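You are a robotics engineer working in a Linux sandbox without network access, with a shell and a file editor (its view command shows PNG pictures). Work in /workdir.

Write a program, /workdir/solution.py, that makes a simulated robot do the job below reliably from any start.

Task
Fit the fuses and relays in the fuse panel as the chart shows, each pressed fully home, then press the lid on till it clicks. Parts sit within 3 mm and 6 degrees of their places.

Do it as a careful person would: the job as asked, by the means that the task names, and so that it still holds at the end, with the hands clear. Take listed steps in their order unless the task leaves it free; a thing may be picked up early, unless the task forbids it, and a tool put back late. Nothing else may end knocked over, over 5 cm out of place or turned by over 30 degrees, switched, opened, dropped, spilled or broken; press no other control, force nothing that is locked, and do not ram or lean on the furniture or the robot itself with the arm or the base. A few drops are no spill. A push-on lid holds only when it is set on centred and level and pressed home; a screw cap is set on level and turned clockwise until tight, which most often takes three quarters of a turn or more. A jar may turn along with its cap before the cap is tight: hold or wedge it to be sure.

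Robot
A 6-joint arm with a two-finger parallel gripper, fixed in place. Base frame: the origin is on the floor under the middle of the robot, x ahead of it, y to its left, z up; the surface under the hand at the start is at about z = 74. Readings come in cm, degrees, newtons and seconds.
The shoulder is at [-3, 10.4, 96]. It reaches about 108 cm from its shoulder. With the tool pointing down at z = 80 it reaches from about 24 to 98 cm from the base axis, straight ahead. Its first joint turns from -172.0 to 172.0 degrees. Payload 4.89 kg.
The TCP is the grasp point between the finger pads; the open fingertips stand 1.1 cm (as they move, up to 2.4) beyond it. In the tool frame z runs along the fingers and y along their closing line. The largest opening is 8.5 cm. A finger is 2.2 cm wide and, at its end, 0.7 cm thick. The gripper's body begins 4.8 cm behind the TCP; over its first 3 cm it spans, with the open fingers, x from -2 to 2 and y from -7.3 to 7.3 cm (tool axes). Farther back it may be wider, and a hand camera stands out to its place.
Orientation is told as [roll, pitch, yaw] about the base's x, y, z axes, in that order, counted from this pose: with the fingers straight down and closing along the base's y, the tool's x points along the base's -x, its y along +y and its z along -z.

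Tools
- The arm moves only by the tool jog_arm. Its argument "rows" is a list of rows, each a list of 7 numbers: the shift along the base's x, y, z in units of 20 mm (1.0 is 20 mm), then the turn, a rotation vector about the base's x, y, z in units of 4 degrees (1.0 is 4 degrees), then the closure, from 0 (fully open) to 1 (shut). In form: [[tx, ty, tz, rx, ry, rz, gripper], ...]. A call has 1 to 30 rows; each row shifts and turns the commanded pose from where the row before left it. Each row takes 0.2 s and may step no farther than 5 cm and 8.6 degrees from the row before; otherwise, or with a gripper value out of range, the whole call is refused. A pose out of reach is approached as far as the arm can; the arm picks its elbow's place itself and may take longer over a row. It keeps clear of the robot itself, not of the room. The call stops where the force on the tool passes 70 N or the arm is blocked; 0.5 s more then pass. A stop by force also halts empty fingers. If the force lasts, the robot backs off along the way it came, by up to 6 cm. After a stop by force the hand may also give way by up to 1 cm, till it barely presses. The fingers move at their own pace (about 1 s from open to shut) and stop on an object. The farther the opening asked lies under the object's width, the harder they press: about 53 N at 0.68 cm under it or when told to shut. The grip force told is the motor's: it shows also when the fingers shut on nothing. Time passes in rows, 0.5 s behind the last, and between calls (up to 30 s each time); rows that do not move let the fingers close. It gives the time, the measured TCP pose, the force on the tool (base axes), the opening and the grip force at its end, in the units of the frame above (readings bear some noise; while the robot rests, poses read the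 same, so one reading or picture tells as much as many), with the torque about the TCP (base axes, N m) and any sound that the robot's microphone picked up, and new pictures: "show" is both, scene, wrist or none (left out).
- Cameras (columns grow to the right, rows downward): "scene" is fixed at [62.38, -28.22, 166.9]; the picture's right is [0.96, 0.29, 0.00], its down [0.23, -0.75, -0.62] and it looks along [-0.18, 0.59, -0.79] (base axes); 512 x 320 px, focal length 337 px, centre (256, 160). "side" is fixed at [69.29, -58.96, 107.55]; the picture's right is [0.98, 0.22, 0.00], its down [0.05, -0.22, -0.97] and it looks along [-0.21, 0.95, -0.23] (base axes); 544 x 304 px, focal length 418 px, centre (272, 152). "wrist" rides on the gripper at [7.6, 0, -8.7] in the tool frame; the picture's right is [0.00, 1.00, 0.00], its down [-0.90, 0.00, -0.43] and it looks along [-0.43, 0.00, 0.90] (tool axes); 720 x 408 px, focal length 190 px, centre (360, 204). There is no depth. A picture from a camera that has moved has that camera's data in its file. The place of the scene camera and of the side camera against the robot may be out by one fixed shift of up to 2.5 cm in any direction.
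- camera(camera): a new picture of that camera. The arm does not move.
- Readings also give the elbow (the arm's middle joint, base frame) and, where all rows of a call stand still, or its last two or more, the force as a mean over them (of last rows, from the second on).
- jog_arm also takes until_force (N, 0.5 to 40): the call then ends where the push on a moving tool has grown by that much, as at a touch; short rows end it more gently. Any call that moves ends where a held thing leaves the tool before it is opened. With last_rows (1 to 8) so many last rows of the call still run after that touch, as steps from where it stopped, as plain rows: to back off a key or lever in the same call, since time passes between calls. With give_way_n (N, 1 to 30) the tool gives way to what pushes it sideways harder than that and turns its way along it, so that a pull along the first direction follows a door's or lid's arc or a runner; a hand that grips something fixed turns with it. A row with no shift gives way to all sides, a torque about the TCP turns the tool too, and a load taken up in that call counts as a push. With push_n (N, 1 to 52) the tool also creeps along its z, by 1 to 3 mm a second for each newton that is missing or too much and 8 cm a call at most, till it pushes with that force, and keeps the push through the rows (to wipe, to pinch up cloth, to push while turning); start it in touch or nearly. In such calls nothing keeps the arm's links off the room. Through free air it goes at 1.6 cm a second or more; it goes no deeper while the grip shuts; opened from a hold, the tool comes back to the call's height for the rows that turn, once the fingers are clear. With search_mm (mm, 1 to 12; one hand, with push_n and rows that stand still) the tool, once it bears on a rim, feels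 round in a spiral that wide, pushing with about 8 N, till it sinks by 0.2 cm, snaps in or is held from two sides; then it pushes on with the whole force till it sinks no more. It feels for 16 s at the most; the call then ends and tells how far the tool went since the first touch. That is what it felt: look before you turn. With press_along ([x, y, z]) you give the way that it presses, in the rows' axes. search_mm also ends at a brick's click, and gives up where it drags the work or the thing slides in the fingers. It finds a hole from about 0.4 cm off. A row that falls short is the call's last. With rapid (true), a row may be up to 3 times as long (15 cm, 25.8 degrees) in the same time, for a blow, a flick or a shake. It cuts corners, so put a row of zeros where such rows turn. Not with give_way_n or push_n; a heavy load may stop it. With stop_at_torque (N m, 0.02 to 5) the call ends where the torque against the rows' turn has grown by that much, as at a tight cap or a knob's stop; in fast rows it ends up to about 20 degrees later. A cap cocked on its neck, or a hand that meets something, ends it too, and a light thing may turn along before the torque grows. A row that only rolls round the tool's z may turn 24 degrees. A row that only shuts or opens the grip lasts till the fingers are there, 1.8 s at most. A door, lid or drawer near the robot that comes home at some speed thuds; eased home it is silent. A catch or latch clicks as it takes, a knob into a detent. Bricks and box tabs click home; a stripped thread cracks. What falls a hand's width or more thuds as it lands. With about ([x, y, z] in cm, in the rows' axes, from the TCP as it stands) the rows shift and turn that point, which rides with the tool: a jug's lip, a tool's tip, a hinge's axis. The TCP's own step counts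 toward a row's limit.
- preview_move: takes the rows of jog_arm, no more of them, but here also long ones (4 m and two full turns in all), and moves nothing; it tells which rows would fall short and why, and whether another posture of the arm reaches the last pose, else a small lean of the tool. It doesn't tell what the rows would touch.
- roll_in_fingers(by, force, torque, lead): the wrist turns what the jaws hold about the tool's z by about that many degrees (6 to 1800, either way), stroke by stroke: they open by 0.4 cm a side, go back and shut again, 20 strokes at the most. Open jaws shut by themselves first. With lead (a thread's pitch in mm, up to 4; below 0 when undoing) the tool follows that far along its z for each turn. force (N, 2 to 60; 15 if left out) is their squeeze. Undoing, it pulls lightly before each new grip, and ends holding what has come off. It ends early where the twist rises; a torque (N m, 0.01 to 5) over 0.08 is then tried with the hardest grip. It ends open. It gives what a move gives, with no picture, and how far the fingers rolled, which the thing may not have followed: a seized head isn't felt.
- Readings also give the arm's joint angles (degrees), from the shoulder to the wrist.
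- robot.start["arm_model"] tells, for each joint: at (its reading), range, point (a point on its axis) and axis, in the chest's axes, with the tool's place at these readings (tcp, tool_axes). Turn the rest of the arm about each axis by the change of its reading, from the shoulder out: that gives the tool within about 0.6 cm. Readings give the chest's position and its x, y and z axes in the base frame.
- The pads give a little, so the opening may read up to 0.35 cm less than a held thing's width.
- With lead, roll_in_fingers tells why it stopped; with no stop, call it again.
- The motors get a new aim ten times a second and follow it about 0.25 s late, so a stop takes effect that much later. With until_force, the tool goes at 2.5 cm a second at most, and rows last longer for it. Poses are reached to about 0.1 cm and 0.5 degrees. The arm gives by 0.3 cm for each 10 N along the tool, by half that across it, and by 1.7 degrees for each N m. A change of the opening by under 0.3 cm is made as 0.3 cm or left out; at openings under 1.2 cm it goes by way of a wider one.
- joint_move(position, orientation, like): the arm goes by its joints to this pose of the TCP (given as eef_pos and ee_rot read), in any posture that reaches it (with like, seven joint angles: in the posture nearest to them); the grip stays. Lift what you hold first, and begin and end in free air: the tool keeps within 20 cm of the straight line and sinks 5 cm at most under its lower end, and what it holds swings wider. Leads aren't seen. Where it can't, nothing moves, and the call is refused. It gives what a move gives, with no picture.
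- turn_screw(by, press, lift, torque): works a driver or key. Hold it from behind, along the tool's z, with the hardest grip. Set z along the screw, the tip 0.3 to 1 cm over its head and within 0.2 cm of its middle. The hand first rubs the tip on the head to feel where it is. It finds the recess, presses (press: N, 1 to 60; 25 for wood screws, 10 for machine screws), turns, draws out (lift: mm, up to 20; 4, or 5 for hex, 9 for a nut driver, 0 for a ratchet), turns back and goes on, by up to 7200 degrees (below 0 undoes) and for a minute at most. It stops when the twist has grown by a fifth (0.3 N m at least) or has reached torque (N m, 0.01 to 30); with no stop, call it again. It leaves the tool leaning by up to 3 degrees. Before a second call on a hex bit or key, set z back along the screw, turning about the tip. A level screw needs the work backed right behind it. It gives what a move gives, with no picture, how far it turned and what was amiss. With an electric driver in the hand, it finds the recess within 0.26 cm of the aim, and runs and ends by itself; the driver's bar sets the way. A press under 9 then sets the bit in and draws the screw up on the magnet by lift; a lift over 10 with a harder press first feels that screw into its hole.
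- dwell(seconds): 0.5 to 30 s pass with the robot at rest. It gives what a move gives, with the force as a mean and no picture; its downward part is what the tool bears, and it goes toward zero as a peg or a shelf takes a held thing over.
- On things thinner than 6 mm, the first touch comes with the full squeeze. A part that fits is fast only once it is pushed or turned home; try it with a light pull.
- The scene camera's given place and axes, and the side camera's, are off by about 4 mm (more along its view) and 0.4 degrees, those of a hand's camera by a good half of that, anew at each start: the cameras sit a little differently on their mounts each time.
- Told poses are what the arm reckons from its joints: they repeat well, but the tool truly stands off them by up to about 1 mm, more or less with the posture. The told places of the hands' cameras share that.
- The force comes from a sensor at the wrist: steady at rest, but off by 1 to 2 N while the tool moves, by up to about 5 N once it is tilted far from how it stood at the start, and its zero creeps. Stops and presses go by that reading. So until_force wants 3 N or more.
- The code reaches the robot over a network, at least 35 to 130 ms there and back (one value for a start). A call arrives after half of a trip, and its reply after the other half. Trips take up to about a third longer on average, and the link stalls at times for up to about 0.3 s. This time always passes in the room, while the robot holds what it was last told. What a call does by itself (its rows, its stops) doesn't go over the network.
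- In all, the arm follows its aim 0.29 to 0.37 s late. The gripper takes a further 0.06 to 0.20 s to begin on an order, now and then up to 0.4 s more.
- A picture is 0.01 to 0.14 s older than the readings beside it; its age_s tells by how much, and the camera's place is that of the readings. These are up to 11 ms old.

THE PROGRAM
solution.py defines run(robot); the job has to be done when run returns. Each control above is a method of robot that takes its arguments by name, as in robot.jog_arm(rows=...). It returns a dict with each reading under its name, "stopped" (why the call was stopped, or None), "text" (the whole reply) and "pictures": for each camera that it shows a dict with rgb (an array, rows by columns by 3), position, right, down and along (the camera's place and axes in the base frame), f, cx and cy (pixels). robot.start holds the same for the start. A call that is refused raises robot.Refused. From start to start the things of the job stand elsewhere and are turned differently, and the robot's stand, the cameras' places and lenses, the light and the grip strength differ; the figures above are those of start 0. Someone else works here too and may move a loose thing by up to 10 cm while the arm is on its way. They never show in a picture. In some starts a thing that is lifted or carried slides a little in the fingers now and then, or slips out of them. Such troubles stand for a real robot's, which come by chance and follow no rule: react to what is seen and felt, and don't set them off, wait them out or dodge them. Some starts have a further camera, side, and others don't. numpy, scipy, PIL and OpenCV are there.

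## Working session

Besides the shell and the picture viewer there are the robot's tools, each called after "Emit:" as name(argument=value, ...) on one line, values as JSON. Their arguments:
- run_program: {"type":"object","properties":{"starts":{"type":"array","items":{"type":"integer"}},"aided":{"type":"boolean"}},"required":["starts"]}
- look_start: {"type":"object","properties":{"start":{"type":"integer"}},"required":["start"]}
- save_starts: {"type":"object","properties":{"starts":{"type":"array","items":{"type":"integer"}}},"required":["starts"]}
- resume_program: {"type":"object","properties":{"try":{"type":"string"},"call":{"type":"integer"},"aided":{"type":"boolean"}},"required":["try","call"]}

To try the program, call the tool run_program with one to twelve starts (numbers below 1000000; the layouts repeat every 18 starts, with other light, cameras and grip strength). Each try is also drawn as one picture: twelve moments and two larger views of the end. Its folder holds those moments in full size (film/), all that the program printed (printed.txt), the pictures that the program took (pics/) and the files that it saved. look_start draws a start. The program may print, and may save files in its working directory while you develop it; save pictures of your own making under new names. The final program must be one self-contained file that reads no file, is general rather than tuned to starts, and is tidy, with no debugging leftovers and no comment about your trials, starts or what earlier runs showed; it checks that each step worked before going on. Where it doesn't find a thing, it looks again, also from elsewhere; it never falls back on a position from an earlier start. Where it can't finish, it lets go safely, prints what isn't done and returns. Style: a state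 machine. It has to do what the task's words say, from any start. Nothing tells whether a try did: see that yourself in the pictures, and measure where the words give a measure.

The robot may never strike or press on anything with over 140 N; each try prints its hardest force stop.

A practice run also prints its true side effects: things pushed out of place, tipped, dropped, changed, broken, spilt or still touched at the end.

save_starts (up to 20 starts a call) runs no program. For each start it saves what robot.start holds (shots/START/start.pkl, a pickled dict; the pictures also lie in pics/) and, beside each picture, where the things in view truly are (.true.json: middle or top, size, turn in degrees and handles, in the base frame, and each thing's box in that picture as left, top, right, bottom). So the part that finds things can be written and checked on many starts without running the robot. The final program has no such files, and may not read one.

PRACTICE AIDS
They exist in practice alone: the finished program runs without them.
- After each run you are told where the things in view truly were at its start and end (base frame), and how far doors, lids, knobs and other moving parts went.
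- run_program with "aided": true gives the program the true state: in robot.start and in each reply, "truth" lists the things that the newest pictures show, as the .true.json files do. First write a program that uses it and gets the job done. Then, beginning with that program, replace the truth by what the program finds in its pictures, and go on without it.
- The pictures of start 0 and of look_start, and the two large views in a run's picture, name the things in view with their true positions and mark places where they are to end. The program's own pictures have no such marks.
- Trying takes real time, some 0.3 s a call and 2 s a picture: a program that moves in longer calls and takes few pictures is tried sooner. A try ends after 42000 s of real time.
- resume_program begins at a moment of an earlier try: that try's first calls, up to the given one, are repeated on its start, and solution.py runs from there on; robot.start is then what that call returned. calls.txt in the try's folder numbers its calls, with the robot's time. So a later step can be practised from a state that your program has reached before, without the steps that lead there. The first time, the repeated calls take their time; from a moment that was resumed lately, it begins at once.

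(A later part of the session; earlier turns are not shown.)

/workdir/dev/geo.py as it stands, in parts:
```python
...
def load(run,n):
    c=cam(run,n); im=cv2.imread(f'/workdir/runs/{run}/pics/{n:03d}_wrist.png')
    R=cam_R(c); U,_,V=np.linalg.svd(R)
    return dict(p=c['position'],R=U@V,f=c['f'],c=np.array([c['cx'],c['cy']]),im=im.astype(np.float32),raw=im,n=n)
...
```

View /workdir/v/a.png

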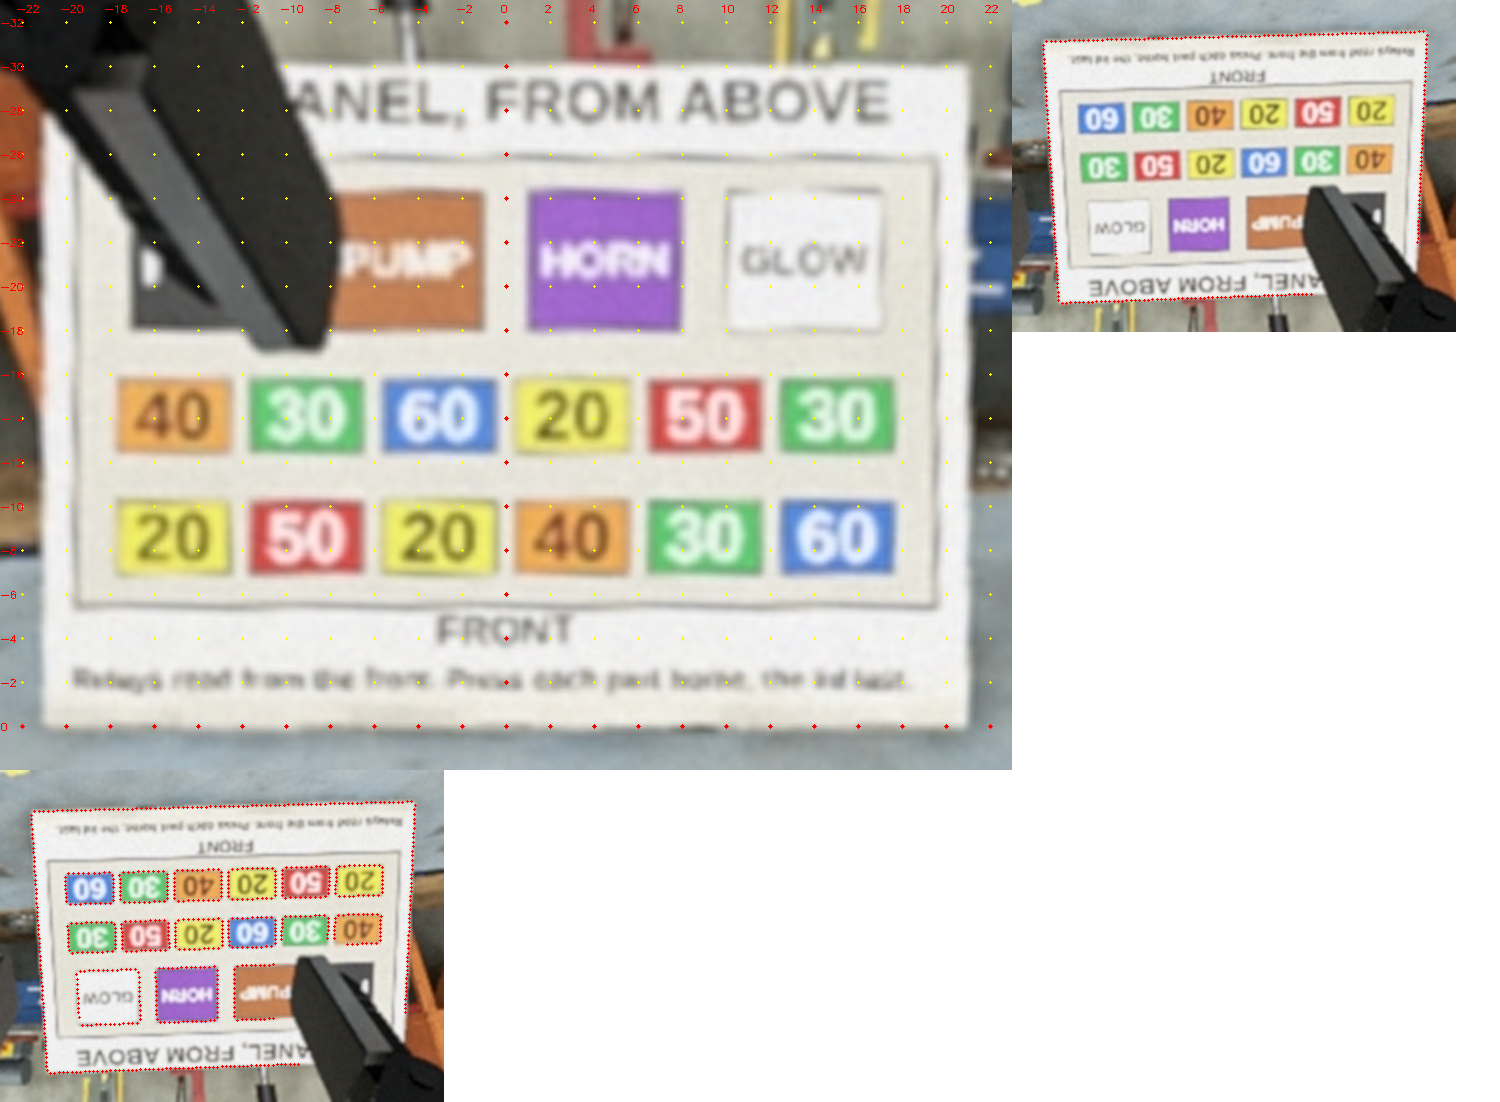

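```bash
cd /workdir
mkdir -p src; cat > src/10_head.py <<'EOF'
"""Fit the fuses and relays in the fuse panel as the chart shows, then press the lid on.

Everything is found with the hand camera by fitting box models to its pictures. A lying part is
taken with a slanted hand and stood upright (a fuse in the rack, a relay on its pins), taken
again from above, lined up over its socket and pressed home. Lengths are in cm, angles in
degrees, forces in N; a pose is a 4x4 matrix.
"""
import itertools
from dataclasses import dataclass, field

import cv2
import numpy as np
from scipy.spatial.transform import Rotation

EOF
cat > src/20_geometry.py <<'EOF'

# ---------------------------------------------------------------------------------------------
# Geometry
# ---------------------------------------------------------------------------------------------

X, Y, Z = np.eye(3)


def unit(v):
    v = np.asarray(v, float)
    return v / np.maximum(np.linalg.norm(v, axis=-1, keepdims=True), 1e-12)


def pose(axes=None, place=None):
    T = np.eye(4)
    if axes is not None:
        T[:3, :3] = axes
    if place is not None:
        T[:3, 3] = place
    return T


def shift(x=0.0, y=0.0, z=0.0):
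    return pose(place=(x, y, z))


def turn(axis, degrees):
    return pose(cv2.Rodrigues(unit(axis) * np.radians(degrees))[0])


def screw(step):
    """The pose for a small step: three shifts, then a rotation vector."""
    return pose(cv2.Rodrigues(np.radians(np.asarray(step[3:], float)))[0], step[:3])


def inverse(T):
    return pose(T[:3, :3].T, -T[:3, :3].T @ T[:3, 3])


def apply(T, points):
    return np.asarray(points, float) @ T[:3, :3].T + T[:3, 3]


def rotation_between(A, B):
    """The rotation vector, in base axes, that turns pose A's axes into B's."""
    return Rotation.from_matrix(B[:3, :3] @ A[:3, :3].T).as_rotvec(degrees=True)


def gap_between(A, B):
    """How far two poses are apart: (distance, angle)."""
    return np.linalg.norm(A[:3, 3] - B[:3, 3]), np.linalg.norm(rotation_between(A, B))


def blend(A, B, share):
    spin = screw(np.r_[0, 0, 0, share * rotation_between(A, B)])
    return pose(spin[:3, :3] @ A[:3, :3], A[:3, 3] + share * (B[:3, 3] - A[:3, 3]))


def bearing(v):
    return np.degrees(np.arctan2(v[1], v[0]))


def angle_between(a, b):
    return np.degrees(np.arccos(np.clip(unit(a) @ unit(b), -1, 1)))


def wrap(degrees):
    return (degrees + 180) % 360 - 180


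SIGNS = np.array(list(itertools.product((-1, 1), repeat=3)), float)


class Boxes:
    """A set of oriented boxes, each with a margin that others have to keep from it."""

    def __init__(self, axes=(), middle=(), half=(), margin=0.0):
        self.axes = np.reshape(np.asarray(axes, float), (-1, 3, 3))
        self.middle = np.reshape(np.asarray(middle, float), (-1, 3))
        self.half = np.reshape(np.asarray(half, float), (-1, 3))
        self.margin = np.zeros(len(self.half)) + margin

    @staticmethod
    def of(*spans, margin=0.0):
        """Upright boxes from spans (x0, x1, y0, y1, z0, z1)."""
        spans = np.reshape(np.asarray(spans, float), (-1, 3, 2))
        return Boxes([np.eye(3)] * len(spans), spans.mean(2), np.ptp(spans, axis=2) / 2, margin)

    def __len__(self):
        return len(self.half)

    def __getitem__(self, which):
        return Boxes(self.axes[which], self.middle[which], self.half[which], self.margin[which])

    def __add__(self, other):
        return Boxes(*(np.concatenate([getattr(self, name), getattr(other, name)])
                       for name in ("axes", "middle", "half", "margin")))

    def at(self, T, margin=0.0):
        return Boxes(T[:3, :3] @ self.axes, apply(T, self.middle), self.half, self.margin + margin)

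    def corners(self):
        return self.middle[:, None] + np.einsum("kij,knj->kni", self.axes, SIGNS * self.half[:, None])

    def distance(self, points):
        """The distance from each point to the nearest box."""
        local = np.einsum("nkj,kji->nki", np.reshape(points, (-1, 1, 3)) - self.middle, self.axes)
        outside = np.linalg.norm(np.maximum(abs(local) - self.half, 0), axis=2)
        return outside.min(1, initial=np.inf)

    def hide(self, eye, points, reach=1.0):
        """Which of the sight lines from the eye to the points (or reach times as far) hit a box."""
        if not len(self) or not len(points):
            return np.zeros(len(points), bool)
        start = np.einsum("kj,kji->ki", eye - self.middle, self.axes)[:, None]
        ray = (points - eye) @ self.axes
        ray = np.where(abs(ray) < 1e-9, 1e-9, ray)
        half = np.maximum(self.half - 0.025, 0.005)[:, None]
        near, far = (-half - start) / ray, (half - start) / ray
        enter, leave = np.minimum(near, far).max(2), np.maximum(near, far).min(2)
        return ((enter < leave) & (enter < reach) & (leave > 0)).any(0)

    def clearance(self, other, limit=2.0):
        """The least room between these boxes and the others, less their margins (at most limit)."""
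        if not len(self) or not len(other):
            return limit
        offset = other.middle[None] - self.middle[:, None]
        margin = self.margin[:, None] + other.margin[None]
        local = np.einsum("abj,bji->abi", offset, other.axes)
        rough = np.linalg.norm(np.maximum(abs(local) - other.half, 0), axis=2)
        a, b = np.nonzero(rough - np.linalg.norm(self.half, axis=1)[:, None] - margin < limit)
        if not len(a):
            return limit
        mine, theirs = self.axes[a].transpose(0, 2, 1), other.axes[b].transpose(0, 2, 1)
        crossed = np.cross(mine[:, :, None], theirs[:, None]).reshape(-1, 9, 3)
        lines = unit(np.concatenate([mine, theirs, crossed, offset[a, b, None]], 1))
        room = (abs(lines @ offset[a, b, :, None])
                - abs(lines @ self.axes[a]) @ self.half[a, :, None]
                - abs(lines @ other.axes[b]) @ other.half[b, :, None])[..., 0]
        room[np.linalg.norm(lines, axis=2) < 0.5] = -np.inf
        return min(limit, (room.max(1) - margin[a, b]).min())

EOF
cat > src/30_models.py <<'EOF'

# ---------------------------------------------------------------------------------------------
# Models of the things and of the hand
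# ---------------------------------------------------------------------------------------------

def block(x, y, half_x, half_y, low, high):
    return x - half_x, x + half_x, y - half_y, y + half_y, low, high


def rim(x, y, half_x, half_y, z):
    """The four edges of a level rectangle."""
    ring = [(x + i * half_x, y + j * half_y, z) for i, j in ((-1, -1), (1, -1), (1, 1), (-1, 1))]
    return list(zip(ring, ring[1:] + ring[:1]))


def outline(x, y, half_x, half_y, low, high):
    """The twelve edges of a block."""
    bottom, top = rim(x, y, half_x, half_y, low), rim(x, y, half_x, half_y, high)
    return bottom + top + [(a[0], b[0]) for a, b in zip(bottom, top)]


class Shape:
    """A thing's solid boxes, and points along the edges that show in a picture."""

    def __init__(self, solids, edges, spacing):
        self.solid = Boxes.of(*solids)
        points, ways = [], []
        for a, b in np.array(edges, float):
            length = np.linalg.norm(b - a) - 0.24
            count = int(np.ceil(length / spacing)) if length > 0.1 else 0
            for k in range(count):
                points.append(a + unit(b - a) * (0.12 + length * (k + 0.5) / count))
                ways.append(unit(b - a))
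        self.points, self.ways = np.array(points), np.array(ways)


class PartShape(Shape):
    """A fuse or relay: z runs from the pins to the head, and is 0 where they leave the body."""

    def __init__(self, size, pins, pin_length):
        self.size, self.pin_length = np.array(size), pin_length
        self.middle = np.array([0, 0, size[2] / 2])
        bevel = 0.025
        edges = outline(0, 0, size[0] / 2 - bevel, size[1] / 2 - bevel, bevel, size[2] - bevel)
        for x, y, half_x, half_y in pins:
            across = np.array([half_x, 0, 0] if half_x > half_y else [0, half_y, 0])
            root, end = np.array([x, y, 0]), np.array([x, y, -pin_length])
            edges += [(root - across, end - across), (root + across, end + across),
                      (end - across, end + across)]
        solids = [block(0, 0, size[0] / 2, size[1] / 2, 0, size[2])]
        super().__init__(solids + [block(*pin, -pin_length, 0) for pin in pins], edges, 0.2)
        self.on_pin = self.points[:, 2] < 0
        self.pin_faces = np.array([(x, y, -pin_length * share) for x, y, _, _ in pins
                                   for share in (0.35, 0.6, 0.85)])


FUSE = PartShape((2.92, 0.89, 2.16), [(-0.82, 0, 0.4, 0.04), (0.82, 0, 0.4, 0.04)], 1.27)
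RELAY = PartShape((2.8, 2.8, 2.6), [(-0.84, 0, 0.04, 0.315), (0.84, 0, 0.04, 0.315),
                                    (0, -0.84, 0.04, 0.315), (0, 0.84, 0.315, 0.04)], 1.15)
COLOURS = {FUSE: ("red", "orange", "yellow", "green", "blue"),
           RELAY: ("black", "brown", "purple", "white")}

# The panel's frame: x to the right and y to the back as seen from its front, z 0 on the table.
SOCKET_TOP, SOCKET_FLOOR, DECK, LID_SEAT = 4.73, 4.27, 2.9, 2.05
SOCKETS = ([(FUSE, (i - 2.5) * 3.6, y) for y in (-4.6, -1.0) for i in range(6)]
           + [(RELAY, (i - 1.5) * 5.4, 3.6) for i in range(4)])
SOCKET_HALF = {FUSE: (1.75, 0.8), RELAY: (1.75, 1.75)}
PANEL = Shape(
    [block(0, 0, 14.5, 7.5, 0, 0.6), block(0, 0, 12.14, 7.16, 0.6, LID_SEAT),
     block(0, 0, 11.7, 6.72, LID_SEAT, DECK)]
    + [block(0, y, 10.75, 0.8, DECK, SOCKET_TOP) for y in (-4.6, -1.0)]
    + [block(x, y, 1.75, 1.75, DECK, SOCKET_TOP) for shape, x, y in SOCKETS if shape is RELAY]
    + [block(x, y, 0.75, 0.75, 0.6, 1.4) for x in (-13.2, 13.2) for y in (-6.5, 6.5)]
    + [block(x, 8.6, 0.7, 1.5, 0.5, 2.0) for x in (-4, 0)],
    [edge for shape, x, y in SOCKETS if shape is RELAY for edge in rim(x, y, 1.75, 1.75, SOCKET_TOP)]
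    + rim(0, -4.6, 10.75, 0.8, SOCKET_TOP) + rim(0, -1.0, 10.75, 0.8, SOCKET_TOP)
    + rim(0, 0, 11.7, 6.72, DECK) + rim(0, 0, 12.14, 7.16, LID_SEAT), 0.35)

RACK_TOP = 1.7
RACK_SLOTS = [(i * 4.22, j * 3.4) for j in (-1.5, -0.5, 0.5, 1.5) for i in (-1, 0, 1)]
FUSE_RACK = Shape(
    [block(0, 0, 5.96, 6.45, 0, RACK_TOP), block(0, 0, 5.98, 8.5, 0, 0.3)]
    + [block(0, y, 0.75, 0.75, 0.3, 1.1) for y in (-7.5, 7.5)],
    [edge for x, y in RACK_SLOTS for edge in rim(x, y, 1.35, 0.125, RACK_TOP)]
    + rim(0, 0, 5.96, 6.45, RACK_TOP), 0.35)
RELAY_RACK = Shape(
    [block(0, 0, 9.78, 2.2, 0, 1.6), block(0, 0, 11.8, 2.22, 0, 0.3)]
    + [block(x, 0, 0.75, 0.75, 0.3, 1.1) for x in (-10.8, 10.8)],
    [edge for i in range(4) for edge in rim((i - 1.5) * 4.8, 0, 1.02, 1.24, 1.6)]
    + rim(0, 0, 9.78, 2.2, 1.6), 0.4)
RACKS_ON_PANEL = {FUSE_RACK: shift(25.0), RELAY_RACK: shift(-28.0, -4.5)}

LID_TOP, RIB_TOP = 5.35, 7.0
LID = Shape([block(0, 0, 12.1, 7.1, 0, LID_TOP), block(0, 0, 3.15, 0.5, LID_TOP, RIB_TOP)],
            outline(0, 0, 12.08, 7.09, 0, LID_TOP) + outline(0, 0, 3.13, 0.48, LID_TOP, RIB_TOP), 0.5)

# The chart's frame: x to the right and y up its face from the middle of its lower edge.
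CHART_FACE = shift(z=0.42) @ turn(X, 60)
CHART_CELLS = ([((i - 2.5) * 6.04, y, 2.63, 1.7) for y in (8.57, 14.12) for i in range(6)]
               + [((i - 1.5) * 8.98, 21.19, 3.53, 3.22) for i in range(4)])
CHART = Shape([block(0, 15, 21, 15, -0.5, 0)],
              rim(0, 15.03, 21.03, 15.03, 0) + [e for cell in CHART_CELLS for e in rim(*cell, 0)], 1.0)
CHART_LEG = Boxes.of(block(0, 10.5, 21, 9, 0, 2), block(0, 14, 21, 5.5, 0, 14))

FULL_GAP = 8.5


def tip_length(gap):
    """How far the fingertips stand beyond the TCP: the linkage swings them forward as they shut."""
    return np.sqrt(5.749 ** 2 - (gap / 2 - 0.57) ** 2) - 3.36


def finger_boxes(gap):
    tip, side = tip_length(gap), gap / 2
    elbow = 5.9 + 1.45 * np.sqrt(gap / FULL_GAP)
    parts = [((-1.1, 1.1, side, side + 0.75, tip - 3.75, tip), 0.0),
             ((-0.7, 0.7, side + 0.75, side + 1.45, tip - 3.9, tip - 0.6), 0.0),
             ((-1.45, 1.45, side + 0.1, side + 3.3, tip - 5.6, tip - 3.75), 0.2),
             ((-2.0, 2.0, side + 0.1, elbow, -9.6, tip - 5.6), 0.4)]
    boxes = Boxes.of(*(span for span, _ in parts), margin=[margin for _, margin in parts])
    return boxes + boxes.at(turn(Z, 180))


PALM = Boxes.of((-2.0, 2.0, -4.2, 4.2, -10, -4.8), (-3.75, 3.75, -3.75, 3.75, -20, -9.8),
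                (-5.7, -3.3, -1.7, 1.7, -12.4, -8.2), margin=0.5)
CAMERA_HOUSING = Boxes.of((-1.3, 1.3, -1.5, 1.5, -2.6, 0.1), (-5.0, -1.3, -0.6, 0.6, -2.4, -1.2),
                          margin=0.6).at(shift(7.6, 0, -8.7) @ turn(Y, -25.4))


def hand_boxes(gap):
    return finger_boxes(gap) + PALM + CAMERA_HOUSING

EOF
cat > dev/t_hand.py <<'EOF'
import sys; sys.path.insert(0,'/workdir/dev')
exec(''.join(open(f'/workdir/src/{n}.py').read() for n in ('10_head','20_geometry','30_models')))
import json
out=[]
for n,g in ((5,8.5),(8,0),(15,3.4)):
    im=cv2.imread(f'/workdir/runs/005_start0/pics/{n:03d}_wrist.png'); im=(255*(im/255.)**0.7).astype(np.uint8)
    M=pose(np.array([[0,1,0],[-0.9031,0,-0.4295],[-0.4295,0,0.9031]]).T,(7.6,0,-8.7))@screw([0.002,-0.124,0.414,-0.007,0.056,0.162])
    im=cv2.resize(im,None,fx=2,fy=2,interpolation=cv2.INTER_CUBIC)
    B=finger_boxes(g)+PALM[:1]
    for C in B.corners():
        q=apply(inverse(M),C); uv=(q[:,:2]/np.maximum(q[:,2:],0.3)*190.2+[360,204])*2
        for i in range(8):
            for j in range(i):
                if bin(i^j).count('1')==1: cv2.line(im,tuple(uv[i].astype(int)),tuple(uv[j].astype(int)),(0,0,255),1)
    out.append(im[400:])
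cv2.imwrite('/workdir/v/a.png',np.vstack(out))
EOF
python3 dev/t_hand.py
```

```text
(no output)
```

View /workdir/v/a.png

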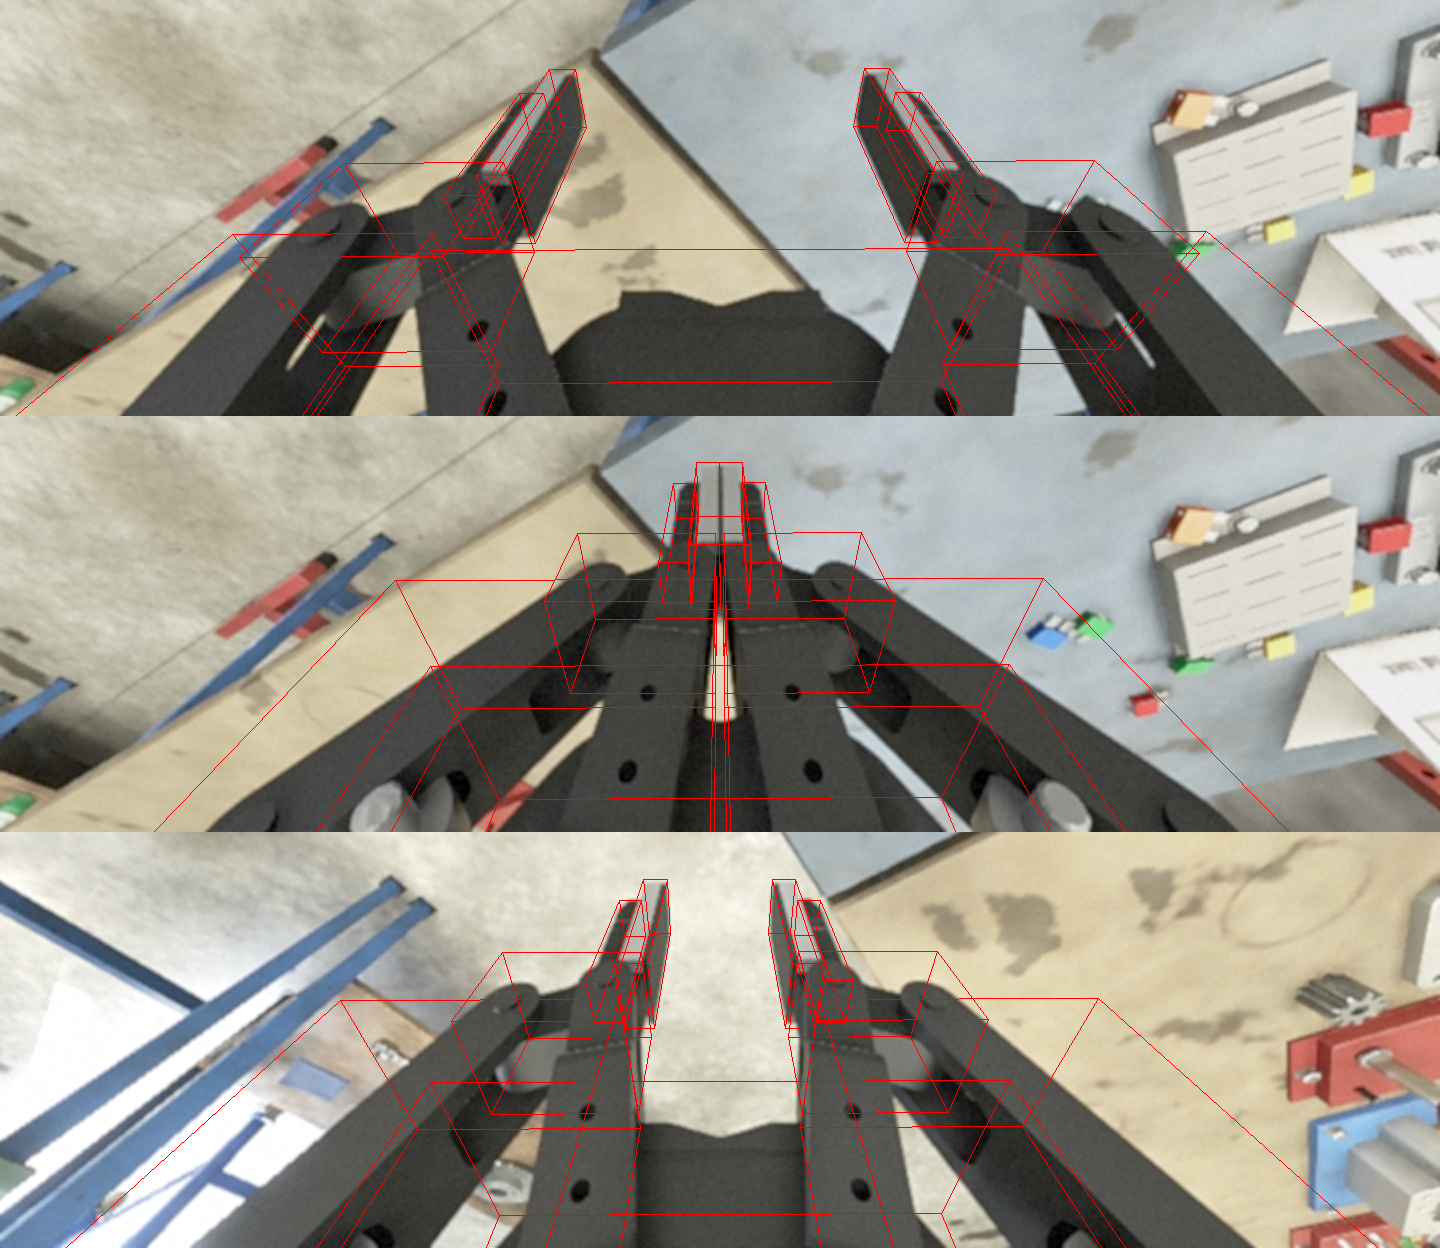

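```bash
cd /workdir; sed -i 's/self.half - 0.025, 0.005/self.half - 0.04, 0.005/' src/20_geometry.py; cat > src/40_vision.py <<'EOF'

# ---------------------------------------------------------------------------------------------
# Fitting models to pictures
# ---------------------------------------------------------------------------------------------

class Lens:
    """What is known of the hand camera: its told place on the tool, its true offset, its colours."""

    def __init__(self, start):
        model = start["arm_model"]
        tool = pose(np.transpose(model["tool_axes"]), start["eef_pos"])
        self.mount = inverse(tool) @ self.told_pose(start["pictures"]["wrist"])
        self.offset = np.eye(4)
        self.gains = np.ones(3, np.float32)

    @staticmethod
    def told_pose(picture):
        axes = np.transpose([picture[name] for name in ("right", "down", "along")])
        return pose(Rotation.from_matrix(axes).as_matrix(), picture["position"])


class View:
    """A picture from the hand camera."""

    def __init__(self, lens, picture, gap):
        self.lens, self.gap = lens, gap
        self.rgb = np.asarray(picture["rgb"], np.float32)
        self.f, self.centre = picture["f"], np.array([picture["cx"], picture["cy"]])
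        self.size = np.array(self.rgb.shape[1::-1])
        self.told = lens.told_pose(picture)
        self.tool = self.told @ inverse(lens.mount)
        self.hand = (finger_boxes(gap) + PALM[:1]).at(self.tool)
        self.maps = {}

    @property
    def camera(self):
        return self.told @ self.lens.offset

    @property
    def eye(self):
        return self.camera[:3, 3]

    def project(self, points):
        local = apply(inverse(self.camera), points)
        return local[..., :2] / np.maximum(local[..., 2:], 0.05) * self.f + self.centre

    def onto_level(self, pixels, z):
        """Where the sight lines through these pixels meet the level plane at z."""
        flat = (np.asarray(pixels, float) - self.centre) / self.f
        rays = np.concatenate([flat, np.ones_like(flat[..., :1])], -1) @ self.camera[:3, :3].T
        return self.eye + rays * (z - self.eye[2]) / np.minimum(rays[..., 2:], -1e-3)

    def shows(self, points, screens=Boxes(), border=4):
        """Which of the points are in the picture and not behind the hand or the screens."""
        points = np.reshape(points, (-1, 3))
        pixels = self.project(points)
        seen = ((pixels > border) & (pixels < self.size - border)).all(1)
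        seen[seen] = ~(screens + self.hand).hide(self.eye, points[seen])
        return seen

    def sample(self, image, pixels):
        """The image's values at an array (rows by columns by 2) of pixel places."""
        pixels = np.asarray(pixels - 0.5, np.float32)
        return cv2.remap(image, pixels[..., 0], pixels[..., 1], cv2.INTER_CUBIC,
                         borderMode=cv2.BORDER_REPLICATE)

    def cover(self, boxes, grow=0):
        """A mask of the pixels that the boxes take up."""
        mask = np.zeros(self.rgb.shape[:2], np.uint8)
        first, second = np.triu_indices(8, 1)
        for corners in apply(inverse(self.camera), boxes.corners()):
            a, b = corners[first], corners[second]
            cut = (a[:, 2] > 1) != (b[:, 2] > 1)
            crossings = a[cut] + (b[cut] - a[cut]) * (1 - a[cut, 2:]) / (b[cut, 2:] - a[cut, 2:])
            front = np.vstack([corners[corners[:, 2] > 1], crossings])
            if len(front):
                pixels = front[:, :2] / front[:, 2:] * self.f + self.centre - 0.5
                cv2.fillConvexPoly(mask, cv2.convexHull(np.round(pixels).astype(np.int32)), 1)
        return cv2.dilate(mask, np.ones((2 * grow + 1,) * 2, np.uint8)) > 0

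    def likeness(self, name):
        """A map from 0 to 1 of how well each pixel fits this colour."""
        if name not in self.maps:
            self.maps[name] = colour_likeness(cv2.GaussianBlur(self.rgb, (0, 0), 0.6) * self.lens.gains, name)
        return self.maps[name]


def ramp(value, zero, one):
    return np.clip((value - zero) / (one - zero), 0, 1)


def colour_likeness(rgb, name):
    hue, saturation, value = cv2.split(cv2.cvtColor(np.asarray(rgb / 255, np.float32), cv2.COLOR_RGB2HSV))
    if name == "light":
        return ramp(value, 0.25, 0.8)
    if name == "vivid":
        return ramp(saturation, 0.2, 0.45) * ramp(value, 0.1, 0.2)
    if name == "dark":
        return ramp(value, 0.55, 0.25) * ramp(saturation * value, 0.15, 0.08)
    if name == "paper":
        return ramp(value, 0.5, 0.75) * ramp(saturation, 0.3, 0.15)


class EdgeSamples:
    """The contrast across each visible edge point of a model, up to reach pixels either way."""
    STEP = 0.5

    def __init__(self, shape, T, view, screens, reach):
        points = apply(T, shape.points)
        seen = view.shows(points, screens + shape.solid.at(T))
        self.view, self.index, self.points = view, np.nonzero(seen)[0], points[seen]
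        axes = view.camera[:3, :3]
        local = (self.points - view.eye) @ axes
        plane = np.cross(local, shape.ways[seen] @ T[:3, :3].T @ axes)
        size = np.maximum(np.linalg.norm(plane[:, :2], axis=1, keepdims=True), 1e-6)
        across = plane[:, :2] / size
        self.pull = (plane / size * view.f / local[:, 2:]) @ axes.T
        self.weight = np.linalg.norm(plane, axis=1) / np.linalg.norm(local, axis=1)
        self.offsets = np.arange(-reach, reach + 1e-6, self.STEP)
        self.contrast = np.zeros((0, len(self.offsets)))
        if seen.any():
            steps = np.arange(-reach - self.STEP, reach + self.STEP + 1e-6, self.STEP)
            line = view.project(self.points)[:, None] + steps[:, None] * across[:, None]
            along = (across[:, ::-1] * (-1, 1))[:, None]
            profile = sum(view.sample(view.rgb, line + k * along) for k in (-1, 0, 1)) / 3
            self.contrast = np.linalg.norm(profile[:, 2:] - profile[:, :-2], axis=2)

    def slopes(self, frame):
        """How the edge points move across their edges for a small screw step in this frame."""
        moment = np.cross(self.points - frame[:3, 3], self.pull) * np.pi / 180
        return np.hstack([self.pull @ frame[:3, :3], moment @ frame[:3, :3]])

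    def ridges(self):
        """The contrast on a scale up to 1, in which a strong edge is no broader than a weak one."""
        if not len(self.contrast):
            return self.contrast
        top = cv2.dilate(self.contrast, np.ones((1, 7), np.uint8)) + 1e-6
        return (self.contrast / top) ** 3 * ramp(top, 5, 25)

    def nearest(self):
        """For each point the offset of the likeliest edge, and how clear that edge is (0 to 1)."""
        c = self.contrast
        peak = (c[:, 1:-1] >= c[:, :-2]) & (c[:, 1:-1] > c[:, 2:])
        merit = peak * c[:, 1:-1] * np.exp(-(self.offsets[1:-1] / self.offsets[-1]) ** 2 * 1.5)
        rows, best = np.arange(len(c)), merit.argmax(1) + 1
        before, top, after = c[rows, best - 1], c[rows, best], c[rows, best + 1]
        fine = 0.5 * (before - after) / np.minimum(before - 2 * top + after, -1e-6)
        found = merit.max(1, initial=0) > 0
        return self.offsets[best] + self.STEP * np.clip(fine, -1, 1), found * ramp(top, 5, 25)


@dataclass
class Fit:
    """A model's pose as fitted, and the share of each visible edge point that the pictures bear out."""
    pose: np.ndarray
    index: np.ndarray
    borne: np.ndarray
    weight: np.ndarray

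    def support(self, which=None):
        weight = self.weight if which is None else self.weight * which[self.index]
        return float(weight @ self.borne / (weight.sum() + 3))


def fit_edges(shape, guess, views, spread, screens=Boxes(), axes=None, reaches=(6, 3)):
    """Move a model from a guessed pose onto the edges in the views.

    spread holds the guess's uncertainty along and about the given axes (the base's if left out).
    For each of the reaches, poses are drawn and the best are kept; least squares then finish.
    """
    spread = np.array(spread, float)
    frame = pose(axes, apply(guess, shape.solid.middle[0]))
    relative = inverse(frame) @ guess
    step = np.zeros(6)
    dice = np.random.default_rng(0)

    def look(reach):
        T = frame @ screw(step) @ relative
        samples = [EdgeSamples(shape, T, view, screens, reach) for view in views]
        here = frame @ shift(*step[:3])
        return (T, samples, np.vstack([s.slopes(here) for s in samples]),
                np.concatenate([s.weight for s in samples]))

    for reach in reaches:
        _, samples, slopes, weight = look(reach)
        if len(weight) < 10:
            break
        table = np.pad(np.vstack([s.ridges() for s in samples]), ((0, 0), (1, 1))) * weight[:, None]
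        stiffness = slopes.T @ slopes / len(slopes) / (0.35 * reach) ** 2 + np.diag(spread ** -2)
        scatter, best = np.linalg.cholesky(np.linalg.inv(stiffness)), np.zeros(6)
        for scale in (1.0, 0.6, 0.35, 0.2):
            tries = best + np.vstack([np.zeros(6), scale * dice.standard_normal((200, 6)) @ scatter.T])
            column = np.clip((tries @ slopes.T + reach) / EdgeSamples.STEP + 1.5, 0, table.shape[1] - 1)
            merit = table[np.arange(len(table)), column.astype(int)].sum(1) / weight.sum()
            best = tries[np.argmax(merit - 0.01 * (((step + tries) / spread) ** 2).sum(1))]
        step += best
    for reach in (2.5, 2.0, 2.0):
        _, samples, slopes, weight = look(reach)
        offset, clear = np.hstack([s.nearest() for s in samples])
        step += robust_step(slopes, offset, weight * clear, step, spread)
    T, samples, _, weight = look(2.0)
    offset, clear = np.hstack([s.nearest() for s in samples])
    return Fit(T, np.concatenate([s.index for s in samples]), clear * np.exp(-offset ** 2), weight)


def robust_step(slopes, offset, weight, so_far, spread):
    """The step that best explains the edge offsets, given the way gone so far and its spread."""
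    step = np.zeros(len(spread))
    for width in (1.2, 0.7, 0.5):
        trust = weight / (1 + ((offset - slopes @ step) / width) ** 2)
        step = np.linalg.solve(slopes.T @ (slopes * trust[:, None]) + np.diag(spread ** -2),
                               slopes.T @ (offset * trust) - so_far / spread ** 2)
    return step


def probe_scores(view, image, points, places):
    """The mean of an image under a set of points, for each place that the set is moved to."""
    camera = view.camera
    local = ((points @ camera[:3, :3]).astype(np.float32)[None]
             + ((places - view.eye) @ camera[:3, :3]).astype(np.float32)[:, None])
    scale = view.f / np.maximum(local[..., 2], 0.05)
    column = np.clip(local[..., 0] * scale + (view.centre[0] + 1), 0, view.size[0] + 1).astype(np.int32)
    row = np.clip(local[..., 1] * scale + (view.centre[1] + 1), 0, view.size[1] + 1).astype(np.int32)
    return image[row, column].mean(1)


def coarse_search(views, probes, turns, places, keep=4, apart=3.0, screens=Boxes()):
    """The likeliest poses of a thing, from where its colours should and should not show.

    probes holds (colour, points in the thing's frame, weight); every turn is tried at every place.
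    """
    scores = np.zeros((len(turns), len(places)))
    for view in views:
        hidden = view.cover(view.hand + screens)
        for colour, points, weight in probes:
            neutral = 0.3 if weight > 0 else 0.7
            image = np.pad(np.where(hidden, neutral, view.likeness(colour)), 1, constant_values=neutral)
            for k, T in enumerate(turns):
                scores[k] += weight * probe_scores(view, image, apply(T, points), places)
    found = []
    for flat in np.argsort(-scores, axis=None)[:2000]:
        k, n = np.unravel_index(flat, scores.shape)
        T = shift(*places[n]) @ turns[k]
        if all(d > apart or a > 25 for d, a in (gap_between(T, other) for other in found)):
            found.append(T)
            if len(found) == keep:
                break
    return found


def grid(middle, reach, step):
    """Places on a level disc."""
    line = np.arange(-np.floor(reach / step), reach / step + 1e-6) * step
    return np.array([(x, y, 0) for x in line for y in line if np.hypot(x, y) <= reach + 1e-6]) + middle


def level_points(xs, ys, z):
    return np.array([(x, y, z) for x in xs for y in ys], float)

EOF
cat > src/45_finding.py <<'EOF'

# ---------------------------------------------------------------------------------------------
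# Finding the panel, the chart and the lid
# ---------------------------------------------------------------------------------------------

PANEL_PROBES = [
    ("light", np.array([(x, y, SOCKET_TOP) for _, x, y in SOCKETS]), 1.0),
    ("light", np.vstack([level_points((21, 25, 29), (-4, 0, 4), RACK_TOP),
                         level_points((-32.8, -28, -23.2), (-4.5,), 1.6)]), 0.5),
    ("light", np.vstack([level_points((-9, -5.4, -1.8, 1.8, 5.4, 9), (-2.8, 0.8, -6.6), 3.4),
                         level_points((-5.4, 0, 5.4), (3.6,), 3.4)]), -1.5)]
CHART_PROBES = [
    ("vivid", apply(CHART_FACE, [(x + k * 2.0, y, 0) for x, y, _, _ in CHART_CELLS[:12] for k in (-1, 1)]), 1.0),
    ("paper", apply(CHART_FACE, np.vstack([level_points((-19.5, 19.5), (1.5, 8.5, 14, 21, 28), 0),
                                           level_points((-15, -9, 9, 15), (4.5, 11.3, 17), 0)])), 1.0)]
LID_PROBES = [
    ("dark", np.vstack([level_points((-11.2, -5.5, 0, 5.5, 11.2), (-6.2, 6.2), z) for z in (0.6, 4.7)]
                       + [level_points((-11.2, 11.2), (0,), z) for z in (0.6, 4.7)]), 1.0),
    ("dark", np.vstack([level_points((-10, -3, 3, 10), (-8.6, 8.6), z) for z in (0, LID_TOP)]
                       + [level_points((-13.6, 13.6), (-5, 0, 5), z) for z in (0, LID_TOP)]), -1.0)]


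def yaws(first, last, step):
    return [turn(Z, yaw) for yaw in np.arange(first, last, step)]


def best_fit(shape, guesses, views, spread, screens=Boxes(), reaches=(10, 5, 3)):
    return max((fit_edges(shape, T, views, spread, screens, reaches=reaches) for T in guesses),
               key=Fit.support)


def find_panel(views, middle):
    guesses = coarse_search(views, PANEL_PROBES, yaws(0, 360, 6), grid(middle, 42, 1.2), keep=4, apart=2.0)
    return best_fit(PANEL, guesses, views, (1.0, 1.0, 0.4, 0.05, 0.05, 4))


def find_chart(views, panel):
    heading = bearing(panel[:3, 0])
    guesses = coarse_search(views, CHART_PROBES, yaws(heading - 60, heading + 61, 4),
                            grid(apply(panel, (0, 25, 0)), 28, 1.0), keep=3, apart=2.0)
    return best_fit(CHART, [T @ CHART_FACE for T in guesses], views, (1.0, 1.0, 0.2, 0.3, 0.3, 3))


def find_lid(views, middle, reach, screens):
    guesses = coarse_search(views, LID_PROBES, yaws(0, 180, 6), grid(middle, reach, 1.2), keep=5,
                            screens=screens)
    return best_fit(LID, guesses, views, (1.2, 1.2, 0.15, 0.05, 0.05, 5), screens)

EOF
cat > dev/lib.py <<'EOF'
import glob,pickle,json,time,sys,os
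for _f in sorted(glob.glob('/workdir/src/*.py')): exec(compile(open(_f).read(),_f,'exec'))
np.set_printoptions(precision=2,suppress=True,linewidth=160)
def overlay(view,items,S=2,crop=None,pad=20):
    im=np.ascontiguousarray(view.rgb[...,::-1]).astype(np.uint8)
    pts=[]
    for shape,T,col in items:
        P=apply(T,shape.points); s=view.shows(P,shape.solid.at(T)); pts.append((view.project(P[s]),col))
    o=np.zeros(2,int)
    if crop is not None:
        if crop is True:
            A=np.vstack([p for p,_ in pts])
            if not len(A): return np.zeros((10,10,3),np.uint8)
            lo,hi=A.min(0)-pad,A.max(0)+pad
        else: c=view.project(crop); lo,hi=c-pad,c+pad
        o=np.clip(lo,0,view.size-2).astype(int); e=np.maximum(np.clip(hi,0,view.size).astype(int),o+2); im=im[o[1]:e[1],o[0]:e[0]]
    im=cv2.resize(im,None,fx=S,fy=S,interpolation=cv2.INTER_CUBIC)
    for p,col in pts:
        for q in (p-o)*S: cv2.circle(im,(int(q[0]),int(q[1])),1 if S>=3 else 0,col,-1)
    return im
def label(im,t):
    im=np.ascontiguousarray(im); cv2.putText(im,t,(2,12),0,0.42,(0,0,0),3); cv2.putText(im,t,(2,12),0,0.42,(255,255,255),1); return im
def sheet(ims,name='/workdir/v/a.png',W=1500):
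    rows=[];row=[];w=0
    for im in ims:
        im=im[:,:W]
        if w+im.shape[1]>W and row: rows.append(row);row=[];w=0
        row.append(im);w+=im.shape[1]+2
    rows.append(row)
    H=sum(max(i.shape[0] for i in r)+2 for r in rows); out=np.full((H,W+4,3),255,np.uint8);y=0
    for r in rows:
        x=0
        for i in r: out[y:y+i.shape[0],x:x+i.shape[1]]=i;x+=i.shape[1]+2
        y+=max(i.shape[0] for i in r)+2
    cv2.imwrite(name,out)
def xyyaw(T): return np.r_[T[:3,3],bearing(T[:3,0])]
EOF
cat > dev/t_find.py <<'EOF'
from lib import *
ims=[];res={}
for i in range(18):
    s=pickle.load(open(f'/workdir/shots/{i}/start.pkl','rb')); lens=Lens(s)
    v=View(lens,s['pictures']['scene'],8.5); v.hand=Boxes()
    t=time.time(); p=find_panel([v],(55,30,74)); t1=time.time(); c=find_chart([v],p.pose); t2=time.time()
    l=find_lid([v],apply(p.pose,(-30,15,0)),35,PANEL.solid.at(p.pose)+CHART.solid.at(c.pose)); t3=time.time()
    rel=lambda T:xyyaw(inverse(p.pose)@T)[[0,1,3]]
    print(i,xyyaw(p.pose),round(p.support(),2),'chart',rel(c.pose),round(c.support(),2),'lid',rel(l.pose),round(l.support(),2),'r=%.0f'%np.hypot(l.pose[0,3]-6,l.pose[1,3]),'%.1f %.1f %.1f'%(t1-t,t2-t1,t3-t2))
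    ims.append(overlay(v,[(PANEL,p.pose,(0,0,255)),(CHART,c.pose,(255,0,255)),(LID,l.pose,(0,255,0)),(FUSE_RACK,p.pose@RACKS_ON_PANEL[FUSE_RACK],(0,0,255)),(RELAY_RACK,p.pose@RACKS_ON_PANEL[RELAY_RACK],(0,0,255))],1,True,8))
    res[i]=(p.pose,c.pose,l.pose)
sheet(ims); pickle.dump(res,open('/workdir/dev/rough.pkl','wb'))
EOF
cd dev; python3 t_find.py
```

```text
0 [ 51.88  40.79  75.02 -44.6 ] 0.81 chart [-1.47 18.85 -9.59] 0.92 lid [-38.9   14.44 157.44] 0.87 r=83 0.3 0.1 0.2
1 [ 57.12  29.84  74.24 -45.26] 0.89 chart [ 3.64 18.01  4.52] 0.92 lid [-34.91  19.73 120.67] 0.94 r=80 0.3 0.1 0.2
2 [ 55.56  43.63  74.42 -44.41] 0.74 chart [ 9.43 19.14 -1.05] 0.9 lid [-34.08  18.45 108.63] 0.93 r=89 0.3 0.1 0.2
3 [ 67.77  34.11  74.72 -45.33] 0.89 chart [ 3.61 21.09 -1.01] 0.89 lid [-33.54  24.27  57.66] 0.84 r=93 0.3 0.1 0.1
4 [ 51.74  40.41  74.62 -44.86] 0.89 chart [ 1.32 17.83 -3.43] 0.92 lid [-29.28   8.48  95.26] 0.43 r=74 0.3 0.1 0.2
5 [ 60.17  25.6   74.74 -44.89] 0.9 chart [ 5.45 18.29 -1.27] 0.92 lid [ -35.84   18.31 -178.46] 0.8 r=76 0.3 0.1 0.2
6 [ 67.92  24.84  75.09 -45.28] 0.87 chart [12.25 18.85  3.84] 0.88 lid [-32.61   5.86  93.86] 0.49 r=68 0.3 0.1 0.2
7 [ 60.75  32.46  75.15 -44.98] 0.91 chart [12.8  16.78  0.53] 0.93 lid [-28.45  22.17  96.59] 0.89 r=85 0.3 0.1 0.2
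8 [ 71.6   36.1   75.32 -45.44] 0.92 chart [ 6.58 17.04 -2.54] 0.93 lid [-26.47  22.34 102.5 ] 0.92 r=95 0.3 0.1 0.2
9 [ 54.09  32.75  74.53 -44.8 ] 0.91 chart [ 5.22 19.78  4.02] 0.93 lid [-29.26  12.1   90.51] 0.92 r=72 0.3 0.1 0.2
10 [ 66.18  32.7   75.36 -44.72] 0.87 chart [ 4.98 18.98  6.7 ] 0.94 lid [-34.48   7.69 138.79] 0.5 r=75 0.3 0.1 0.2
11 [ 67.1   33.14  75.15 -45.45] 0.89 chart [ 2.46 18.63 -6.28] 0.94 lid [-35.42  19.01  77.66] 0.9 r=87 0.3 0.1 0.2
12 [ 58.44  24.92  74.56 -45.14] 0.88 chart [ 8.18 17.94 -7.39] 0.93 lid [-33.83  19.98 171.46] 0.92 r=76 0.3 0.1 0.2
13 [ 56.36  44.49  74.92 -45.22] 0.88 chart [ 4.31 18.97 -7.99] 0.93 lid [-33.79  16.33 124.36] 0.9 r=89 0.3 0.1 0.2
14 [ 62.23  22.54  74.03 -44.79] 0.89 chart [12.1  17.66  2.25] 0.92 lid [-30.52  19.45 140.74] 0.37 r=75 0.3 0.1 0.2
15 [ 53.67  38.42  74.03 -44.65] 0.92 chart [ 9.13 17.73  2.01] 0.92 lid [-35.87  12.15 111.23] 0.87 r=79 0.3 0.1 0.2
16 [ 63.72  29.13  74.57 -45.06] 0.92 chart [ 9.97 16.6   2.46] 0.93 lid [-34.74  17.6   96.29] 0.86 r=80 0.3 0.1 0.2
17 [ 49.63  35.99  73.68 -44.57] 0.84 chart [11.89 18.    6.62] 0.91 lid [ -31.65   18.44 -143.9 ] 0.89 r=79 0.3 0.1 0.2
```

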